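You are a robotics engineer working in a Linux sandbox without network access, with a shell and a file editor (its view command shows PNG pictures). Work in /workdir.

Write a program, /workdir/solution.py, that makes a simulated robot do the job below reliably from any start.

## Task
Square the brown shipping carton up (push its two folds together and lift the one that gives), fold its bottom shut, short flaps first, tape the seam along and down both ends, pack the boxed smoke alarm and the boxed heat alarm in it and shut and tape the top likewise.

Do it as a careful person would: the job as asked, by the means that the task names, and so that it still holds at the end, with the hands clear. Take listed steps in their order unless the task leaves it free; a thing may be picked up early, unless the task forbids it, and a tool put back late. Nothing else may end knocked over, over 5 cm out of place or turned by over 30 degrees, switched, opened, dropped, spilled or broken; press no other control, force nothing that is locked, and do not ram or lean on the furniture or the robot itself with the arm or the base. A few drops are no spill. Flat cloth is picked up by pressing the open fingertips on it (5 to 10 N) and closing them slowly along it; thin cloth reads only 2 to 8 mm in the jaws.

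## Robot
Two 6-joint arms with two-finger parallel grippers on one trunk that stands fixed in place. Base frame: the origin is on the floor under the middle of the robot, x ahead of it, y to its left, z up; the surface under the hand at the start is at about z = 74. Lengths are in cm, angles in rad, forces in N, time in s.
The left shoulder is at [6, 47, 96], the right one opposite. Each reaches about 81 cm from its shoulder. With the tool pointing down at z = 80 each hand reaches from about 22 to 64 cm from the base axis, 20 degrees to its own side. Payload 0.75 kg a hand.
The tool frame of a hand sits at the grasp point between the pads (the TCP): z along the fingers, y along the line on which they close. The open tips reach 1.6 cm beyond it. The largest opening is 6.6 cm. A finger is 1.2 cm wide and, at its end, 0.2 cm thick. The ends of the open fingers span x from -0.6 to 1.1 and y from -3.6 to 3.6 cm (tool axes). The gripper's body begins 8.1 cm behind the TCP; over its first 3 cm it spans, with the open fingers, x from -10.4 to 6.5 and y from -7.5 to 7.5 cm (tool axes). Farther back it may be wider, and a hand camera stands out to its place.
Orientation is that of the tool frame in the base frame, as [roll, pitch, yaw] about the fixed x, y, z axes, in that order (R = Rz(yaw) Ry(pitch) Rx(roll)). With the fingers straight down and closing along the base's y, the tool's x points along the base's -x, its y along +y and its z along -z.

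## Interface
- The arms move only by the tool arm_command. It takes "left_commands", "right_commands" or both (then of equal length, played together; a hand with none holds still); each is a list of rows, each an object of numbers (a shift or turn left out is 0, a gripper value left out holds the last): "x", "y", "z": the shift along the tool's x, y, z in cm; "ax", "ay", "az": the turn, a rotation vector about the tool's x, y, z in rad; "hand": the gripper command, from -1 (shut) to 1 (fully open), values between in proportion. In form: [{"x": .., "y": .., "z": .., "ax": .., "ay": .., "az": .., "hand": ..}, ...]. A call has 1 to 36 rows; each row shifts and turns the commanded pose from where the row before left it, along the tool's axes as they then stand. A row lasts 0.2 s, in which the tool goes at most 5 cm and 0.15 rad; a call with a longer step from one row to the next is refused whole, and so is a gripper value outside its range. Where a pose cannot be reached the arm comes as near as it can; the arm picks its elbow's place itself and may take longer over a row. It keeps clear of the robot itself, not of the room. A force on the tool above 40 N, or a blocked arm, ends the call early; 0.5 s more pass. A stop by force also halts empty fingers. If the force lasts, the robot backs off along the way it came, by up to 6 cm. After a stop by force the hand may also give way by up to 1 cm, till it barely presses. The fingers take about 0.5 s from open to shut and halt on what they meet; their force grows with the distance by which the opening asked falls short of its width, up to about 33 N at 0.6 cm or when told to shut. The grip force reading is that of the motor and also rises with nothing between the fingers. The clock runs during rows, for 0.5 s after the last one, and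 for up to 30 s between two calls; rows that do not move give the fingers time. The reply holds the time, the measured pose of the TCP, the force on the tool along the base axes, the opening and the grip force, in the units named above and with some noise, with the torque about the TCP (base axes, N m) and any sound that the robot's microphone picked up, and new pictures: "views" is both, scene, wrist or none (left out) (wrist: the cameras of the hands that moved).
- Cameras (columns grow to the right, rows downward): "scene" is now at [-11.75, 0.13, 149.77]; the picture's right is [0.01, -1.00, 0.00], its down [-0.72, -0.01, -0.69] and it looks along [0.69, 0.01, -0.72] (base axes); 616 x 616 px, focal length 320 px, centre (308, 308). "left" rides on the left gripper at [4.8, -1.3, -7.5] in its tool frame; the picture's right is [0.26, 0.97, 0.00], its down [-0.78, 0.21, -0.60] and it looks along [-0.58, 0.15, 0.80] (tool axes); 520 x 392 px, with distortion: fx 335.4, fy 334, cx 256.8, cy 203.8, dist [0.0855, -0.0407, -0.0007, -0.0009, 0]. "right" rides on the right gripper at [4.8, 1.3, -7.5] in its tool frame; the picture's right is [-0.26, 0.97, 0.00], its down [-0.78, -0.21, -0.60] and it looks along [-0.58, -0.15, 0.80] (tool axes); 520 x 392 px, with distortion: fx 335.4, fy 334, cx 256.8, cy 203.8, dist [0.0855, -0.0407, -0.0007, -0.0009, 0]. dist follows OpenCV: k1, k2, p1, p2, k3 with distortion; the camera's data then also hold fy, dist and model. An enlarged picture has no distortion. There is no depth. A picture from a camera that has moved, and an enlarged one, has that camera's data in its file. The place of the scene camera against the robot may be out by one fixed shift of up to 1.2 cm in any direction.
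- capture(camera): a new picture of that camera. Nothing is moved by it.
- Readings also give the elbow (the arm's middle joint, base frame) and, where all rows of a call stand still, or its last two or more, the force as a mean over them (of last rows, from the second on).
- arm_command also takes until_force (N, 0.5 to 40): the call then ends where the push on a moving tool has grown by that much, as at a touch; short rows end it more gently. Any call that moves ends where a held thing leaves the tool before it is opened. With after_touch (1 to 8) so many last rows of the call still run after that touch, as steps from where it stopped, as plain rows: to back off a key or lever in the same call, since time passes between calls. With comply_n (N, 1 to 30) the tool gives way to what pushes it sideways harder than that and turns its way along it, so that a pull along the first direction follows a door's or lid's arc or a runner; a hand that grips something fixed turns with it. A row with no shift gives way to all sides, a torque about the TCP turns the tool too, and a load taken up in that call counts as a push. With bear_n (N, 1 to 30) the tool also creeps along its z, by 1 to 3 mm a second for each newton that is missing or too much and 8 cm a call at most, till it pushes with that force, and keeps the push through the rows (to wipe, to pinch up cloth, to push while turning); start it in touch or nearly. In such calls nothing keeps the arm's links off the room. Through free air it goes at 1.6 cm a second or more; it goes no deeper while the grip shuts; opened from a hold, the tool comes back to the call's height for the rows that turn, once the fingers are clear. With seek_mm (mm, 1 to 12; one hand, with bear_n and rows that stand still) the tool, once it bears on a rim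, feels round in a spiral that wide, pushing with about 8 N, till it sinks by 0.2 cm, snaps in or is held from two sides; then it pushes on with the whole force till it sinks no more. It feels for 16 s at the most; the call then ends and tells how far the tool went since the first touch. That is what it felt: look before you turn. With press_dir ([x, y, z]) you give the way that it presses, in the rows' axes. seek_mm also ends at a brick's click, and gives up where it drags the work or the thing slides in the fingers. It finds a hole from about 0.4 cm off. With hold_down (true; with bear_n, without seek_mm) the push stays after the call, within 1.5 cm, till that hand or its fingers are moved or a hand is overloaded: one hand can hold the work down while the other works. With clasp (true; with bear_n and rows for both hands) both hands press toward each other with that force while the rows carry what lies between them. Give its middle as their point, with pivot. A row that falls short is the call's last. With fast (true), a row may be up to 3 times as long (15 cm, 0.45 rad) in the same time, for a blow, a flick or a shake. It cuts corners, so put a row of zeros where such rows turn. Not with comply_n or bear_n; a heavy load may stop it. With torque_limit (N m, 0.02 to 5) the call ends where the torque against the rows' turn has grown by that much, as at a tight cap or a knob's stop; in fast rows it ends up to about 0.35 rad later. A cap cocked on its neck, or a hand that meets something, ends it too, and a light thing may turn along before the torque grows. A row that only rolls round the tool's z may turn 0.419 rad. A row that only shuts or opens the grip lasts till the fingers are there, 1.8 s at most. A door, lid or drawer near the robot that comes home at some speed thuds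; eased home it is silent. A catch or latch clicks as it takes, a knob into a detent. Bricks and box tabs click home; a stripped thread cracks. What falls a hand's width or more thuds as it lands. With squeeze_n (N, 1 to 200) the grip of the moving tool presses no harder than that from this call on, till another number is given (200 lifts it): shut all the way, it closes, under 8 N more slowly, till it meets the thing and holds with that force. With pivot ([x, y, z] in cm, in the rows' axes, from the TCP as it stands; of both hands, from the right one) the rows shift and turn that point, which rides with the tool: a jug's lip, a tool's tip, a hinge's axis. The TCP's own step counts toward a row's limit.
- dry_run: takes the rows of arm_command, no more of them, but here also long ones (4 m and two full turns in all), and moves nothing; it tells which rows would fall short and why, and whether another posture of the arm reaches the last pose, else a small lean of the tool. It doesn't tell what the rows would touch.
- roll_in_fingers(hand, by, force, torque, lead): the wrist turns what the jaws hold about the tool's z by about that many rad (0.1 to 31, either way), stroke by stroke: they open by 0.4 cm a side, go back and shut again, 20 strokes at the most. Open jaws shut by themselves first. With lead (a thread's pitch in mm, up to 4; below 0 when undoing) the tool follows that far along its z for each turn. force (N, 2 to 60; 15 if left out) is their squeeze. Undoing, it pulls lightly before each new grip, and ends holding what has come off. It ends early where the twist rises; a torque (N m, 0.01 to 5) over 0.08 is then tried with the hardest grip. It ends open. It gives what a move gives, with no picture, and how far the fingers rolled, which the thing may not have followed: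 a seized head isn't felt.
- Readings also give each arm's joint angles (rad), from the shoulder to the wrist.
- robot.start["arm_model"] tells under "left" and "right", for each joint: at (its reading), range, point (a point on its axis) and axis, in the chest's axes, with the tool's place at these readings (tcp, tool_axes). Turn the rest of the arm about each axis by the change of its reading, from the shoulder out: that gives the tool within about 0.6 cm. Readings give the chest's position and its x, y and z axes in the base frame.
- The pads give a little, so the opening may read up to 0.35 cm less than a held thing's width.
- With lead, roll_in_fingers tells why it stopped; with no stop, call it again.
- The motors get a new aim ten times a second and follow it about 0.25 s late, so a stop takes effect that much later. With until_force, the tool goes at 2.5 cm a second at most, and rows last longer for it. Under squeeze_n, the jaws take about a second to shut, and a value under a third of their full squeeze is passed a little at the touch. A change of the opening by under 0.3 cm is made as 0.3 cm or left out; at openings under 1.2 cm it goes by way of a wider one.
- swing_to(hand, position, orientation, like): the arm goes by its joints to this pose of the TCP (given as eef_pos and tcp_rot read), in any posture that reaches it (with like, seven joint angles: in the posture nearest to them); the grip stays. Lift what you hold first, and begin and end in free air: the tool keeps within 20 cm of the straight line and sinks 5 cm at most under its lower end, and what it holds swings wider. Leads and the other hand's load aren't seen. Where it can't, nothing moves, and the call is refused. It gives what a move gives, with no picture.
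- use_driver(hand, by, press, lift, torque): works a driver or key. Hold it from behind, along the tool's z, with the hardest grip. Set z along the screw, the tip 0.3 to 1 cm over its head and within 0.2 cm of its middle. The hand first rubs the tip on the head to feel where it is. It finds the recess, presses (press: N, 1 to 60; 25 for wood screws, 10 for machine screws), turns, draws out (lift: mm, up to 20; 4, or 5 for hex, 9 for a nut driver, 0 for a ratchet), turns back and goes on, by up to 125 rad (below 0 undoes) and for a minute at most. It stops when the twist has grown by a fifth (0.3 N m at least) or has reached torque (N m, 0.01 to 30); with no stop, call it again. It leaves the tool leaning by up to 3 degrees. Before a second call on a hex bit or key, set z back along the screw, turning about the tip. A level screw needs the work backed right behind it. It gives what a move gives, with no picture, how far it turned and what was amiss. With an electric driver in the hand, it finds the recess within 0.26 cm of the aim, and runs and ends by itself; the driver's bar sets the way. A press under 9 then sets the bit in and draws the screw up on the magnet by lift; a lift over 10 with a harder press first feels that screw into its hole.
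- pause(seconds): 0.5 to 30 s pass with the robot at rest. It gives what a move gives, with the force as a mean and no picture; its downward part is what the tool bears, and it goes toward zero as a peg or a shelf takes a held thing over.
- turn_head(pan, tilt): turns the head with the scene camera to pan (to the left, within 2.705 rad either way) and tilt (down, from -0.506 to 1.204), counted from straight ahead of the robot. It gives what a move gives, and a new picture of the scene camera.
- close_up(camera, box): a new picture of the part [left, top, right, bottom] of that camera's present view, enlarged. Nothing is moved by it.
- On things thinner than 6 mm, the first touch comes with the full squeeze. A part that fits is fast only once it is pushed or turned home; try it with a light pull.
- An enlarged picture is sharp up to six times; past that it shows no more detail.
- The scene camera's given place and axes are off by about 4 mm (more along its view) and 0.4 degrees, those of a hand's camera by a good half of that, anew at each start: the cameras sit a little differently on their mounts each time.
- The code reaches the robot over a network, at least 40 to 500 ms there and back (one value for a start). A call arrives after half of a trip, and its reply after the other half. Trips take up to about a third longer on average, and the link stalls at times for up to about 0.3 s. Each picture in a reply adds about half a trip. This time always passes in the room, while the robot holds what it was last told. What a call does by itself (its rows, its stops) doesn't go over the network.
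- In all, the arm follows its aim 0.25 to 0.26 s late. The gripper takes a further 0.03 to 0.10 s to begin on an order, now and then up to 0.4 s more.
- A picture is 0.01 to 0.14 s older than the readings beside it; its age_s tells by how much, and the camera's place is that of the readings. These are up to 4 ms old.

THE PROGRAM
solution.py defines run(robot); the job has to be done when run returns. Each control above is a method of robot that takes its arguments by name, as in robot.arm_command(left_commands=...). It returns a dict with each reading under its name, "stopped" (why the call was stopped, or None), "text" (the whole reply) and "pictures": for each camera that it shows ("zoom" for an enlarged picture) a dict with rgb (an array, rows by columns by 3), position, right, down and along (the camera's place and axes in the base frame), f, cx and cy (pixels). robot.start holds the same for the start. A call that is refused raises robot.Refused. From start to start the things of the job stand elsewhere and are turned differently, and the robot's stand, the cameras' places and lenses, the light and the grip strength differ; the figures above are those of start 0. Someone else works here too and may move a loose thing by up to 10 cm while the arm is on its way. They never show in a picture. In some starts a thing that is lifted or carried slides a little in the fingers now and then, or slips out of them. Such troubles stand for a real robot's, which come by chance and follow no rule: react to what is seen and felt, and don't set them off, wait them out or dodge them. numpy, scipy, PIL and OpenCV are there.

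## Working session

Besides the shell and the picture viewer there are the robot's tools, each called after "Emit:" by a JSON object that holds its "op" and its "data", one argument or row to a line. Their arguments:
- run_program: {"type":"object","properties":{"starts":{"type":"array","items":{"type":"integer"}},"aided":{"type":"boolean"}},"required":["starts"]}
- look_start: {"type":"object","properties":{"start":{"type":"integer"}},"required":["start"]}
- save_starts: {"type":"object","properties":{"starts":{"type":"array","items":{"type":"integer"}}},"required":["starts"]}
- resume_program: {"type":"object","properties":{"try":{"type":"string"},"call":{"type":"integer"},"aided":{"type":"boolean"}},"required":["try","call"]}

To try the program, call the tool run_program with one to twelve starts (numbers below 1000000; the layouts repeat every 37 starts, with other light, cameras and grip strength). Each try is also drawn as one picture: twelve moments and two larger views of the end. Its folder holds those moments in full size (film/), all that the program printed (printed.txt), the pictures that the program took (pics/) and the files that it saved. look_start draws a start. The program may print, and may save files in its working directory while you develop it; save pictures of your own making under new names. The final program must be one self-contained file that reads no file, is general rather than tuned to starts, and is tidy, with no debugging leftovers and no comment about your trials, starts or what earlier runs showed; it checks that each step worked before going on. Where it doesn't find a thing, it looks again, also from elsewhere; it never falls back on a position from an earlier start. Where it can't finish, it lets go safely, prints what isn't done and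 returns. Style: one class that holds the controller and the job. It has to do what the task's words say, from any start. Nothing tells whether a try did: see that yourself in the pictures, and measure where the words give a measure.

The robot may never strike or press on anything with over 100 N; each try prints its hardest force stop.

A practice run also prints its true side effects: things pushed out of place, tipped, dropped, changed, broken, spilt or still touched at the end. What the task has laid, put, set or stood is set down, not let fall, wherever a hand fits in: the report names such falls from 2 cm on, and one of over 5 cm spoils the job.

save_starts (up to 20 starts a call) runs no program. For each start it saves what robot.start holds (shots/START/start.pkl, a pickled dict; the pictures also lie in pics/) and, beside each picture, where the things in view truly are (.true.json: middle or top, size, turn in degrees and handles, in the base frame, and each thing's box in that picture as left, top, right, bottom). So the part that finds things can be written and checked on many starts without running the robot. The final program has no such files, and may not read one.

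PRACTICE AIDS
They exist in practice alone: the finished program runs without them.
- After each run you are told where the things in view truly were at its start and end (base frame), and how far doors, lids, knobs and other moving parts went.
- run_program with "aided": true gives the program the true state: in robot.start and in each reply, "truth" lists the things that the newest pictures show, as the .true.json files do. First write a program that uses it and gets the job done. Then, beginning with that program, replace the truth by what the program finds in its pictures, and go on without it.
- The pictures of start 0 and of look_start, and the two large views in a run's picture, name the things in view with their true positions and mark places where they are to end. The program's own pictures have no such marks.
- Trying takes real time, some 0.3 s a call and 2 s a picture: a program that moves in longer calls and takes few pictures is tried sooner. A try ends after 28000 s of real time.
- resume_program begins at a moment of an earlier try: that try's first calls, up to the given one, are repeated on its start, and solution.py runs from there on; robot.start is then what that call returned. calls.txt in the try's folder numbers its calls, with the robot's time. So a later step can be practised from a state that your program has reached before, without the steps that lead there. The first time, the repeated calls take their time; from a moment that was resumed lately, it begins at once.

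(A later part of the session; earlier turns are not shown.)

View /workdir/m.png

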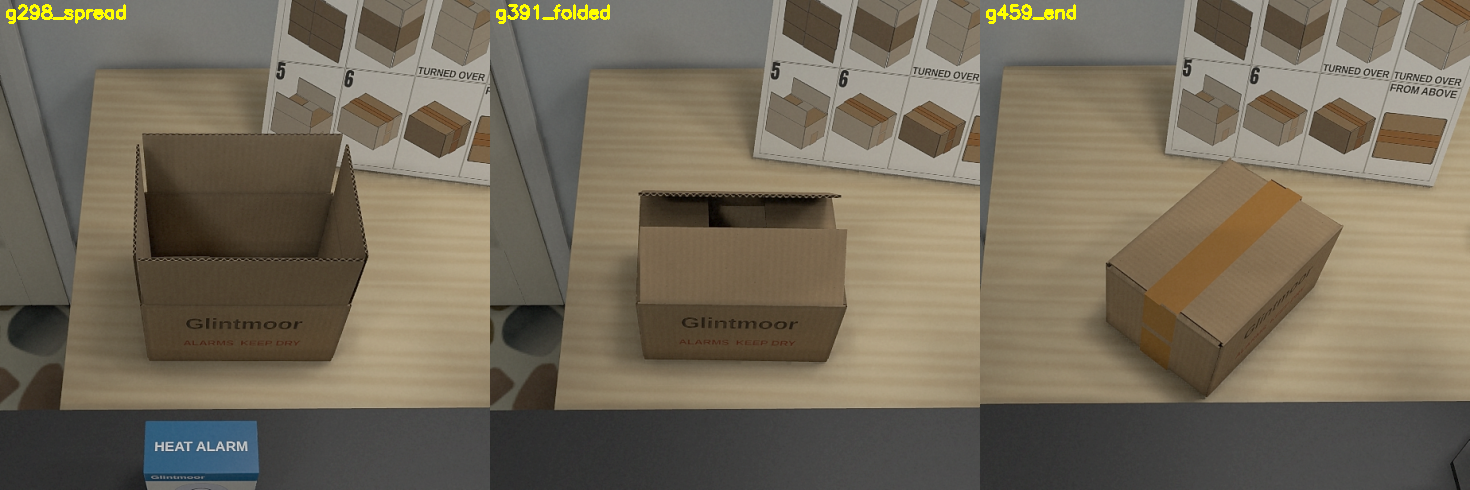

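Emit:
{"op": "run_program", "data": {
  "starts": [0,3,8,12,15,20],
  "aided": true
}}

```text
start 0: the program ran to its end; ended at 189 s after 124 calls; force stops 0; side effects: sh smoke is still touched; sh heat is still touched; picture: runs/092_start0/film.png
truly, at the start (base frame, cm): boxed smoke alarm middle [31.4, 16.4, 79.2], turned 143.0 degrees; brown shipping carton inside top [33.3, -10.5, 82.8], turned -90.0 degrees; boxed heat alarm middle [49.1, 19.3, 79.2], turned 123.0 degrees; brown shipping carton left bottom flap middle [28.8, -7.0, 74.9], turned to 0.0 degrees (shut 90.0, open 0.0); brown shipping carton front bottom flap middle [28.4, -10.5, 74.2], turned to 0.0 degrees (shut 90.0, open 0.0); brown shipping carton left wall middle [39.0, -7.0, 74.9], turned to 2.0 degrees (shut 90.0, open 0.0); brown shipping carton back bottom flap middle [28.4, -27.5, 75.2], turned to 0.0 degrees (shut 90.0, open 0.0); brown shipping carton back wall middle [39.0, -27.5, 75.2], turned to 178.0 degrees (shut 90.0, open 0.0); brown shipping carton left top flap middle [49.2, -7.0, 74.9], turned to 0.0 degrees (shut 90.0, open 0.0); brown shipping carton front top flap middle [49.6, -10.5, 74.2], turned to 0.0 degrees (shut 90.0, open 0.0); brown shipping carton back top flap middle [49.6, -27.5, 75.2], turned to 0.0 degrees (shut 90.0, open 0.0)
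truly, at the end (base frame, cm): brown shipping carton middle [37.4, 9.8, 74.2], turned -93.0 degrees; boxed smoke alarm middle [-1.9, 0.1, 88.5], turned 90.0 degrees; brown shipping carton inside top [31.7, 10.1, 82.8], turned -93.0 degrees; boxed heat alarm middle [9.2, 0.1, 88.5], turned 92.0 degrees; red tape gun middle [42.4, -53.8, 76.9], turned 5.0 degrees; brown shipping carton left bottom flap middle [27.3, 14.6, 78.0], turned to 0.0 degrees (shut 90.0, open 0.0); brown shipping carton left wall middle [37.6, 14.1, 78.0], turned to 24.0 degrees (shut 90.0, open 0.0)
truly, parts that move: brown shipping carton left bottom flap turns from 90 (shut) to 0 (open) degrees: 0 at the start, 0 to 0 on the way, 0 at the end; brown shipping carton front bottom flap turns from 90 (shut) to 0 (open) degrees: 0 at the start, 0 to 1.1 on the way, 1.1 at the end; brown shipping carton left wall turns from 90 (shut) to 0 (open) degrees: 2 at the start, 2 to 73 on the way, 24 at the end; brown shipping carton back bottom flap turns from 90 (shut) to 0 (open) degrees: 0 at the start, 0 to 0.3 on the way, 0.3 at the end; brown shipping carton back wall turns from 90 (shut) to 0 (open) degrees: 178 at the start, 107 to 178 on the way, 156 at the end; brown shipping carton left top flap turns from 90 (shut) to 0 (open) degrees: 0 at the start, -0.8 to 0 on the way, -0.8 at the end; brown shipping carton front top flap turns from 90 (shut) to 0 (open) degrees: 0 at the start, 0 to 3.9 on the way, 1.1 at the end; brown shipping carton back top flap turns from 90 (shut) to 0 (open) degrees: 0 at the start, 0 to 0.3 on the way, 0.3 at the end
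  TEXT 114 stopped in row 3 (right hand): the held thing left the tool; the commanded pose is now the measured one
  HEARD 117 heard: thud, thud
123 seen tube (46.7 2.1 74.0|-87) 0.90 72.21  ERR 8.69 -19.72 -84.1 |  wall 24 B 0 - - - T - - - -
FAILED Trouble('the carton did not stay square') ['square_up:1004']
124 failed  |  wall 24 B 0 - - - T - - - -

start 3: the program ran to its end; ended at 196 s after 118 calls; force stops 0; side effects: sh smoke is still touched; sh heat is still touched; picture: runs/092_start3/film.png
truly, at the start (base frame, cm): brown shipping carton middle [39.5, -11.6, 74.2], turned -80.0 degrees; boxed smoke alarm middle [28.8, 9.6, 79.2], turned -124.0 degrees; brown shipping carton inside top [33.9, -12.7, 82.8], turned -80.0 degrees; boxed heat alarm middle [42.1, 13.9, 79.2], turned -58.0 degrees; brown shipping carton left bottom flap middle [28.8, -10.0, 74.9], turned to 0.0 degrees (shut 90.0, open 0.0); brown shipping carton front bottom flap middle [29.1, -13.6, 74.2], turned to 0.0 degrees (shut 90.0, open 0.0); brown shipping carton left wall middle [38.9, -8.2, 74.9], turned to 2.0 degrees (shut 90.0, open 0.0); brown shipping carton back bottom flap middle [32.2, -30.3, 75.2], turned to 0.0 degrees (shut 90.0, open 0.0); brown shipping carton back wall middle [42.6, -28.3, 75.2], turned to 178.0 degrees (shut 90.0, open 0.0); brown shipping carton left top flap middle [49.0, -6.3, 74.9], turned to 0.0 degrees (shut 90.0, open 0.0); brown shipping carton front top flap middle [50.0, -9.7, 74.2], turned to 0.0 degrees (shut 90.0, open 0.0); brown shipping carton back top flap middle [53.1, -26.4, 75.2], turned to 0.0 degrees (shut 90.0, open 0.0); carton leaflet middle [69.8, -7.0, 87.3], turned -77.0 degrees
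truly, at the end (base frame, cm): brown shipping carton middle [38.1, 21.1, 74.2], turned -90.0 degrees; boxed smoke alarm middle [-2.0, 0.5, 88.5], turned 90.0 degrees; brown shipping carton inside top [32.4, 21.0, 82.8], turned -90.0 degrees; boxed heat alarm middle [8.9, -0.1, 88.5], turned -90.0 degrees; brown shipping carton left bottom flap middle [27.8, 25.1, 77.5], turned to 0.4 degrees (shut 90.0, open 0.0); brown shipping carton left wall middle [38.0, 25.2, 77.6], turned to 20.7 degrees (shut 90.0, open 0.0); red tape gun middle [42.4, -53.8, 76.9], turned 5.0 degrees; brown shipping carton left top flap middle [48.3, 25.2, 77.5], turned to 1.1 degrees (shut 90.0, open 0.0); brown shipping carton front bottom flap middle [27.5, 21.0, 74.2], turned to 0.7 degrees (shut 90.0, open 0.0)
truly, parts that move: brown shipping carton left bottom flap turns from 90 (shut) to 0 (open) degrees: 0 at the start, 0 to 0.4 on the way, 0.4 at the end; brown shipping carton front bottom flap turns from 90 (shut) to 0 (open) degrees: 0 at the start, 0 to 0.8 on the way, 0.7 at the end; brown shipping carton left wall turns from 90 (shut) to 0 (open) degrees: 2 at the start, 2 to 66.6 on the way, 20.7 at the end; brown shipping carton back bottom flap turns from 90 (shut) to 0 (open) degrees: 0 at the start, 0 to 0.1 on the way, 0.1 at the end; brown shipping carton back wall turns from 90 (shut) to 0 (open) degrees: 178 at the start, 113.4 to 178 on the way, 159.3 at the end; brown shipping carton left top flap turns from 90 (shut) to 0 (open) degrees: 0 at the start, 0 to 1.3 on the way, 1.1 at the end; brown shipping carton front top flap turns from 90 (shut) to 0 (open) degrees: 0 at the start, -0.1 to 2.8 on the way, -0 at the end; brown shipping carton back top flap turns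 from 90 (shut) to 0 (open) degrees: 0 at the start, 0 to 0.7 on the way, 0.7 at the end
102 seen tube (39.4 9.3 74.0|-1) 0.92 10.20  ERR 1.01 0.21 0.1 |  wall 13 B 0 -0 0 0 T 0 - 0 0
  TEXT 109 stopped in row 5 (right hand): the held thing left the tool; the commanded pose is now the measured one
  HEARD 111 heard: thud
117 seen tube (58.7 11.0 74.0|-85) 0.92 32.86  ERR 20.60 -22.01 -85.4 |  wall 21 B 0 - 1 - T 1 - - -
FAILED Trouble('the carton did not stay square') ['square_up:1004']
118 failed  |  wall 21 B 0 - 1 - T 1 - - -

start 8: the program ran to its end; ended at 389 s after 223 calls; force stops 1, the hardest at 40 N; side effects: shipper back bottom is still touched; sh smoke is still touched; sh heat is still touched; picture: runs/092_start8/film.png
truly, at the start (base frame, cm): brown shipping carton middle [43.1, -10.9, 74.2], turned -87.0 degrees; boxed smoke alarm middle [37.8, 15.8, 79.2], turned 49.0 degrees; brown shipping carton inside top [37.4, -11.1, 82.8], turned -87.0 degrees; boxed heat alarm middle [59.3, 13.3, 79.2], turned 152.0 degrees; brown shipping carton left bottom flap middle [32.7, -7.9, 74.9], turned to 0.0 degrees (shut 90.0, open 0.0); brown shipping carton front bottom flap middle [32.5, -11.4, 74.2], turned to 0.0 degrees (shut 90.0, open 0.0); brown shipping carton left wall middle [42.9, -7.4, 74.9], turned to 2.0 degrees (shut 90.0, open 0.0); brown shipping carton back bottom flap middle [33.4, -28.4, 75.2], turned to 0.0 degrees (shut 90.0, open 0.0); brown shipping carton back wall middle [44.0, -27.8, 75.2], turned to 178.0 degrees (shut 90.0, open 0.0); brown shipping carton left top flap middle [53.2, -6.8, 74.9], turned to 0.0 degrees (shut 90.0, open 0.0); brown shipping carton front top flap middle [53.7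, -10.3, 74.2], turned to 0.0 degrees (shut 90.0, open 0.0)
truly, at the end (base frame, cm): brown shipping carton middle [40.2, -48.3, 86.4], turned -53.0 degrees; boxed smoke alarm middle [-1.9, -0.5, 88.5], turned -89.0 degrees; boxed heat alarm middle [9.1, -0.4, 88.5], turned 91.0 degrees; brown shipping carton right bottom flap middle [29.7, -45.3, 94.3], turned to 79.3 degrees (shut 90.0, open 0.0); brown shipping carton back bottom flap middle [21.6, -40.9, 86.3], turned to 4.4 degrees (shut 90.0, open 0.0); brown shipping carton right wall middle [35.1, -41.3, 98.5], turned to 90.2 degrees (shut 90.0, open 0.0); brown shipping carton back wall middle [29.9, -34.3, 86.4], turned to 89.8 degrees (shut 90.0, open 0.0); brown shipping carton front bottom flap middle [31.2, -53.9, 86.4], turned to 11.6 degrees (shut 90.0, open 0.0); brown shipping carton left bottom flap middle [29.5, -45.4, 78.4], turned to 76.5 degrees (shut 90.0, open 0.0); brown shipping carton right top flap middle [43.4, -35.3, 98.5], turned to -0.0 degrees (shut 90.0, open 0.0); brown shipping carton back top flap middle [38.5, -28.1, 86.3], turned to 1.1 degrees (shut 90.0, open 0.0); brown shipping carton front top flap middle [48.6, -41.8, 86.4], turned to 3.4 degrees (shut 90.0, open 0.0); red tape gun middle [42.4, -53.8, 76.9], turned 5.0 degrees; small circuit board middle [27.5, -77.9, 76.1], turned -90.0 degrees; pink board rest middle [27.5, -78.0, 74.7], turned -90.0 degrees; orange dust cap middle [38.5, -75.5, 75.0], turned -90.0 degrees
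truly, parts that move: brown shipping carton left bottom flap turns from 90 (shut) to 0 (open) degrees: 0 at the start, 0 to 102.7 on the way, 76.5 at the end; brown shipping carton front bottom flap turns from 90 (shut) to 0 (open) degrees: 0 at the start, -4.1 to 57.3 on the way, 11.6 at the end; brown shipping carton left wall turns from 90 (shut) to 0 (open) degrees: 2 at the start, 2 to 135 on the way, 90.2 at the end; brown shipping carton back bottom flap turns from 90 (shut) to 0 (open) degrees: 0 at the start, -0.1 to 17.3 on the way, 4.4 at the end; brown shipping carton back wall turns from 90 (shut) to 0 (open) degrees: 178 at the start, 45 to 178 on the way, 89.8 at the end; brown shipping carton left top flap turns from 90 (shut) to 0 (open) degrees: 0 at the start, 0 to 2.3 on the way, 0.9 at the end; brown shipping carton front top flap turns from 90 (shut) to 0 (open) degrees: 0 at the start, -2.4 to 14.5 on the way, 3.4 at the end; brown shipping carton back top flap turns from 90 (shut) to 0 (open) degrees: 0 at the start, -1.4 to 12.7 on the way, 1.1 at the end
181 seen carton (62.7 -40.3 94.8|44) 0.77  ERR 24.66 0.56 -51.7 | (38.0 -40.9 97.6|-84) wall 90 B 80 - 14 4 T 1 -0 3 1
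183 seen carton (49.3 -46.6 94.8|-23) 0.93  ERR 11.25 -5.70 60.6 | (38.0 -40.9 97.5|-84) wall 90 B 80 80 14 4 T 1 -0 3 1
  TEXT 184 stopped in row 22 (right hand): the force on the tool passed its limit at 40 N (the readings are from after the stop); the commanded pose is now the measured one
185 retry tape stopped in row 22 (right hand): the force on the tool passed its limit at 40 N (the readings are from after the stop); the commanded pose is now the measured one  | (35.2 -42.8 87.5|27) wall 90 B 79 80 13 4 T 1 -0 4 1
195 seen carton (39.0 -41.6 94.8|-11) 0.93  ERR 4.50 -0.74 79.4 | (34.5 -40.9 86.3|-90) wall 90 B 79 79 13 4 T 1 -0 3 1
197 seen carton (38.6 -42.5 94.8|-63) 0.96  ERR 4.06 -1.59 26.5 | (34.5 -40.9 86.3|-90) wall 90 B 79 79 13 4 T 1 -0 3 1
199 retry tape the left hand cannot reach [30. -5. 89.]  | (34.6 -41.0 86.3|-90) wall 90 B 79 79 13 4 T 1 -0 3 1
209 seen carton (38.6 -42.7 94.8|-63) 0.96  ERR 4.04 -1.60 27.4 | (34.6 -41.1 86.3|-90) wall 90 B 79 79 13 4 T 1 -0 3 1
211 retry tape the left hand cannot reach [30. -5. 89.]  | (35.0 -41.2 86.3|-90) wall 90 B 79 79 13 4 T 1 -0 3 1
221 seen carton (39.0 -42.8 94.8|-62) 0.96  ERR 3.99 -1.56 28.2 | (35.0 -41.2 86.3|-90) wall 90 B 79 79 13 4 T 1 -0 3 1
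FAILED Trouble('the left hand cannot reach [31. -5. 89.]') ['<lambda>:1338', 'persist:632', 'tape:1302', 'slide:1061', 'move:531', 'play:483', 'command_for:468']
223 failed  | (35.0 -41.3 86.3|-90) wall 90 B 76 79 12 4 T 1 -0 3 1

start 12: the program ran to its end; ended at 214 s after 125 calls; force stops 0; side effects: sh smoke is still touched; sh heat is still touched; picture: runs/092_start12/film.png
truly, at the start (base frame, cm): brown shipping carton middle [38.1, -1.4, 74.2], turned -72.0 degrees; boxed smoke alarm middle [32.3, 28.4, 79.2], turned 97.0 degrees; brown shipping carton inside top [32.7, -3.1, 82.8], turned -72.0 degrees; boxed heat alarm middle [46.7, 20.5, 79.2], turned 4.0 degrees; brown shipping carton left wall middle [37.0, 2.0, 74.9], turned to 2.0 degrees (shut 90.0, open 0.0); brown shipping carton left bottom flap middle [27.3, -1.2, 74.9], turned to 0.0 degrees (shut 90.0, open 0.0); brown shipping carton front bottom flap middle [28.0, -4.6, 74.2], turned to 0.0 degrees (shut 90.0, open 0.0); brown shipping carton back wall middle [43.3, -17.5, 75.2], turned to 178.0 degrees (shut 90.0, open 0.0); brown shipping carton back bottom flap middle [33.2, -20.8, 75.2], turned to 0.0 degrees (shut 90.0, open 0.0); brown shipping carton left top flap middle [46.7, 5.2, 74.9], turned to 0.0 degrees (shut 90.0, open 0.0); brown shipping carton front top flap middle [48.2, 1.9, 74.2], turned to 0.0 degrees (shut 90.0, open 0.0); brown shipping carton back top flap middle [53.5, -14.2, 75.2], turned to 0.0 degrees (shut 90.0, open 0.0); carton leaflet middle [74.9, -8.7, 87.3], turned -100.0 degrees
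truly, at the end (base frame, cm): brown shipping carton middle [39.1, 26.7, 74.2], turned -90.0 degrees; boxed smoke alarm middle [-1.7, 0.1, 88.5], turned -90.0 degrees; brown shipping carton inside top [33.4, 26.8, 82.8], turned -90.0 degrees; boxed heat alarm middle [9.3, -0.1, 88.5], turned 90.0 degrees; brown shipping carton left bottom flap middle [28.9, 31.1, 77.9], turned to 0.4 degrees (shut 90.0, open 0.0); brown shipping carton left wall middle [39.1, 31.0, 78.0], turned to 23.8 degrees (shut 90.0, open 0.0); brown shipping carton left top flap middle [49.4, 30.9, 77.9], turned to 0.8 degrees (shut 90.0, open 0.0); brown shipping carton front bottom flap middle [28.5, 26.8, 74.2], turned to -0.0 degrees (shut 90.0, open 0.0); red tape gun middle [47.4, -43.8, 76.9], turned 5.0 degrees; brown shipping carton back bottom flap middle [28.4, 11.2, 81.4], turned to 0.2 degrees (shut 90.0, open 0.0); brown shipping carton back wall middle [39.0, 11.2, 81.4], turned to 156.2 degrees (shut 90.0, open 0.0); brown shipping carton front top flap middle [49.7, 26.7, 74.2], turned to 0.4 degrees (shut 90.0, open 0.0)
truly, parts that move: brown shipping carton left wall turns from 90 (shut) to 0 (open) degrees: 2 at the start, 2 to 69.2 on the way, 23.8 at the end; brown shipping carton left bottom flap turns from 90 (shut) to 0 (open) degrees: 0 at the start, 0 to 0.4 on the way, 0.4 at the end; brown shipping carton front bottom flap turns from 90 (shut) to 0 (open) degrees: 0 at the start, 0 to 0.2 on the way, -0 at the end; brown shipping carton back wall turns from 90 (shut) to 0 (open) degrees: 178 at the start, 110.8 to 178 on the way, 156.2 at the end; brown shipping carton back bottom flap turns from 90 (shut) to 0 (open) degrees: 0 at the start, 0 to 0.2 on the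 way, 0.2 at the end; brown shipping carton left top flap turns from 90 (shut) to 0 (open) degrees: 0 at the start, 0 to 1.1 on the way, 0.8 at the end; brown shipping carton front top flap turns from 90 (shut) to 0 (open) degrees: 0 at the start, 0 to 3.5 on the way, 0.4 at the end; brown shipping carton back top flap turns from 90 (shut) to 0 (open) degrees: 0 at the start, 0 to 0.5 on the way, 0.5 at the end
49 seen smoke alarm (-1.7 1.7 83.3|90) 0.65  ERR 0.03 1.62 0.4
  HEARD 118 heard: thud
124 seen tube (48.8 14.6 74.0|-89) 0.91 73.78  ERR 9.70 -24.23 -89.4 |  wall 24 B 0 - -0 0 T 1 - 0 -
FAILED Trouble('the carton did not stay square') ['square_up:1004']
125 failed  |  wall 24 B 0 - -0 0 T 1 - 0 -

start 15: the program ran to its end; ended at 255 s after 130 calls; force stops 0; side effects: sh smoke is still touched; sh heat is still touched; picture: runs/092_start15/film.png
truly, at the start (base frame, cm): brown shipping carton middle [42.2, -13.6, 74.2], turned -95.0 degrees; boxed smoke alarm middle [35.0, 18.5, 79.2], turned -89.0 degrees; brown shipping carton inside top [36.5, -13.0, 82.8], turned -95.0 degrees; boxed heat alarm middle [52.0, 17.8, 79.2], turned -13.0 degrees; brown shipping carton left bottom flap middle [32.3, -9.1, 74.9], turned to 0.0 degrees (shut 90.0, open 0.0); brown shipping carton front bottom flap middle [31.6, -12.5, 74.2], turned to 0.0 degrees (shut 90.0, open 0.0); brown shipping carton left wall middle [42.5, -10.1, 74.9], turned to 2.0 degrees (shut 90.0, open 0.0); brown shipping carton back bottom flap middle [30.0, -29.5, 75.2], turned to 0.0 degrees (shut 90.0, open 0.0); brown shipping carton back wall middle [40.6, -30.5, 75.2], turned to 178.0 degrees (shut 90.0, open 0.0); brown shipping carton left top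 flap middle [52.7, -11.0, 74.9], turned to 0.0 degrees (shut 90.0, open 0.0); brown shipping carton front top flap middle [52.8, -14.6, 74.2], turned to 0.0 degrees (shut 90.0, open 0.0); brown shipping carton back top flap middle [51.2, -31.5, 75.2], turned to 0.0 degrees (shut 90.0, open 0.0)
truly, at the end (base frame, cm): brown shipping carton middle [37.8, 21.0, 74.2], turned -90.0 degrees; boxed smoke alarm middle [-1.9, 0.2, 88.5], turned 88.0 degrees; brown shipping carton inside top [32.1, 21.0, 82.8], turned -90.0 degrees; boxed heat alarm middle [9.1, 0.0, 88.5], turned 89.0 degrees; brown shipping carton left bottom flap middle [27.5, 25.3, 78.1], turned to 0.0 degrees (shut 90.0, open 0.0); brown shipping carton left wall middle [37.8, 25.3, 78.1], turned to 24.9 degrees (shut 90.0, open 0.0); red tape gun middle [42.4, -53.8, 76.9], turned 5.0 degrees; brown shipping carton left top flap middle [48.0, 25.3, 78.1], turned to 0.5 degrees (shut 90.0, open 0.0); brown shipping carton front bottom flap middle [27.1, 21.0, 74.3], turned to 1.0 degrees (shut 90.0, open 0.0)
truly, parts that move: brown shipping carton left bottom flap turns from 90 (shut) to 0 (open) degrees: 0 at the start, 0 to 0 on the way, 0 at the end; brown shipping carton front bottom flap turns from 90 (shut) to 0 (open) degrees: 0 at the start, 0 to 1 on the way, 1 at the end; brown shipping carton left wall turns from 90 (shut) to 0 (open) degrees: 2 at the start, 2 to 72.7 on the way, 24.9 at the end; brown shipping carton back bottom flap turns from 90 (shut) to 0 (open) degrees: 0 at the start, 0 to 0.1 on the way, 0.1 at the end; brown shipping carton back wall turns from 90 (shut) to 0 (open) degrees: 178 at the start, 107.3 to 178 on the way, 155.1 at the end; brown shipping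 carton left top flap turns from 90 (shut) to 0 (open) degrees: 0 at the start, 0 to 0.6 on the way, 0.5 at the end; brown shipping carton front top flap turns from 90 (shut) to 0 (open) degrees: 0 at the start, 0 to 3.2 on the way, 0.7 at the end; brown shipping carton back top flap turns from 90 (shut) to 0 (open) degrees: 0 at the start, 0 to 0.8 on the way, 0.8 at the end
  HEARD 123 heard: thud
129 seen tube (48.6 11.1 74.0|-85) 0.92 69.46  ERR 10.84 -21.92 -85.2 |  wall 25 B 0 - 1 - T 0 - - -
FAILED Trouble('the carton did not stay square') ['square_up:1004']
130 failed  |  wall 25 B 0 - 1 - T 0 - - -

start 20: the program ran to its end; ended at 243 s after 139 calls; force stops 0; side effects: sh smoke is still touched; sh heat is still touched; picture: runs/092_start20/film.png
truly, at the start (base frame, cm): brown shipping carton middle [45.8, -21.1, 74.2], turned -98.0 degrees; boxed smoke alarm middle [39.4, 6.1, 79.2], turned 48.0 degrees; brown shipping carton inside top [40.2, -20.3, 82.8], turned -98.0 degrees; boxed heat alarm middle [57.9, 4.8, 79.2], turned 152.0 degrees; brown shipping carton left bottom flap middle [36.2, -16.2, 74.9], turned to 0.0 degrees (shut 90.0, open 0.0); brown shipping carton front bottom flap middle [35.3, -19.6, 74.2], turned to 0.0 degrees (shut 90.0, open 0.0); brown shipping carton back bottom flap middle [33.0, -36.4, 75.2], turned to 0.0 degrees (shut 90.0, open 0.0); brown shipping carton left wall middle [46.3, -17.6, 74.9], turned to 2.0 degrees (shut 90.0, open 0.0); brown shipping carton back wall middle [43.5, -37.9, 75.2], turned to 178.0 degrees (shut 90.0, open 0.0); brown shipping carton left top flap middle [56.5, -19.0, 74.9], turned to 0.0 degrees (shut 90.0, open 0.0); brown shipping carton front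 top flap middle [56.4, -22.6, 74.2], turned to 0.0 degrees (shut 90.0, open 0.0)
truly, at the end (base frame, cm): brown shipping carton middle [36.0, 21.6, 74.2], turned -89.0 degrees; boxed smoke alarm middle [-2.9, -0.2, 88.5], turned -90.0 degrees; brown shipping carton inside top [30.3, 21.6, 82.8], turned -89.0 degrees; boxed heat alarm middle [8.4, -0.1, 88.5], turned 90.0 degrees; brown shipping carton left bottom flap middle [25.7, 25.8, 78.0], turned to 0.3 degrees (shut 90.0, open 0.0); brown shipping carton left wall middle [35.9, 25.9, 78.0], turned to 24.1 degrees (shut 90.0, open 0.0); brown shipping carton left top flap middle [46.2, 26.1, 78.0], turned to -0.4 degrees (shut 90.0, open 0.0); brown shipping carton front bottom flap middle [25.3, 21.5, 74.2], turned to 0.8 degrees (shut 90.0, open 0.0)
truly, parts that move: brown shipping carton left bottom flap turns from 90 (shut) to 0 (open) degrees: 0 at the start, 0 to 0.3 on the way, 0.3 at the end; brown shipping carton front bottom flap turns from 90 (shut) to 0 (open) degrees: 0 at the start, 0 to 0.8 on the way, 0.8 at the end; brown shipping carton back bottom flap turns from 90 (shut) to 0 (open) degrees: 0 at the start, 0 to 0.9 on the way, 0.9 at the end; brown shipping carton left wall turns from 90 (shut) to 0 (open) degrees: 2 at the start, 2 to 69.9 on the way, 24.1 at the end; brown shipping carton back wall turns from 90 (shut) to 0 (open) degrees: 178 at the start, 110.1 to 178 on the way, 155.9 at the end; brown shipping carton left top flap turns from 90 (shut) to 0 (open) degrees: 0 at the start, -0.4 to 0 on the way, -0.4 at the end; brown shipping carton front top flap turns from 90 (shut) to 0 (open) degrees: 0 at the start, 0 to 0.9 on the way, 0.9 at the end; brown shipping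 carton back top flap turns from 90 (shut) to 0 (open) degrees: 0 at the start, 0 to 0.1 on the way, 0.1 at the end
120 seen tube (37.3 10.0 74.0|3) 0.90 9.05  ERR 1.74 -0.30 -0.4 |  wall 13 B 0 0 0 0 T 0 - 0 0
  HEARD 132 heard: thud
138 seen tube (48.5 10.6 74.0|-86) 0.90 69.12  ERR 12.72 -23.05 -87.3 |  wall 24 B 0 - 1 - T -0 - - -
FAILED Trouble('the carton did not stay square') ['square_up:1004']
139 failed  |  wall 24 B 0 - 1 - T -0 - - -
```

```bash
cd /workdir; ls; wc -l src/*.py
```

```text
build.py
cart.py
col.py
col2.py
dopt.py
e1.py
e10.py
e11.py
e12.py
e13.py
e14.py
e15.py
e16.py
e17.py
e18.py
e19.py
e2.py
e20.py
e21.py
e22.py
e23.py
e24.py
e3.py
e4.py
e5.py
e6.py
e7.py
e8.py
e9.py
e9b.py
ed.py
fake.py
fitk.py
geo.py
grid.py
hv.py
k1.py
k2.py
k3.py
k4.py
k5.py
lib.py
m.png
m2.png
maps.py
mk.sh
mont.py
pics
runs
shots
solution.py
src
start0
t1.py
t2.py
t3.py
t4.py
t5.py
tab.py
tips.pkl
v10.py
v11.py
v12.py
v2.py
v3.py
v4.py
v5.py
v6.py
v7.py
v8.py
v9.py
vc.py
vc2.py
vt.py
x1.py
x2.py
x3.py
x4.py
x5.py
x6.py
  211 src/a_head.py
   29 src/b_things.py
  176 src/b_vision.py
  216 src/c_motion.py
  137 src/d_see.py
  589 src/e_job.py
  122 src/z_dev.py
 1480 total
```

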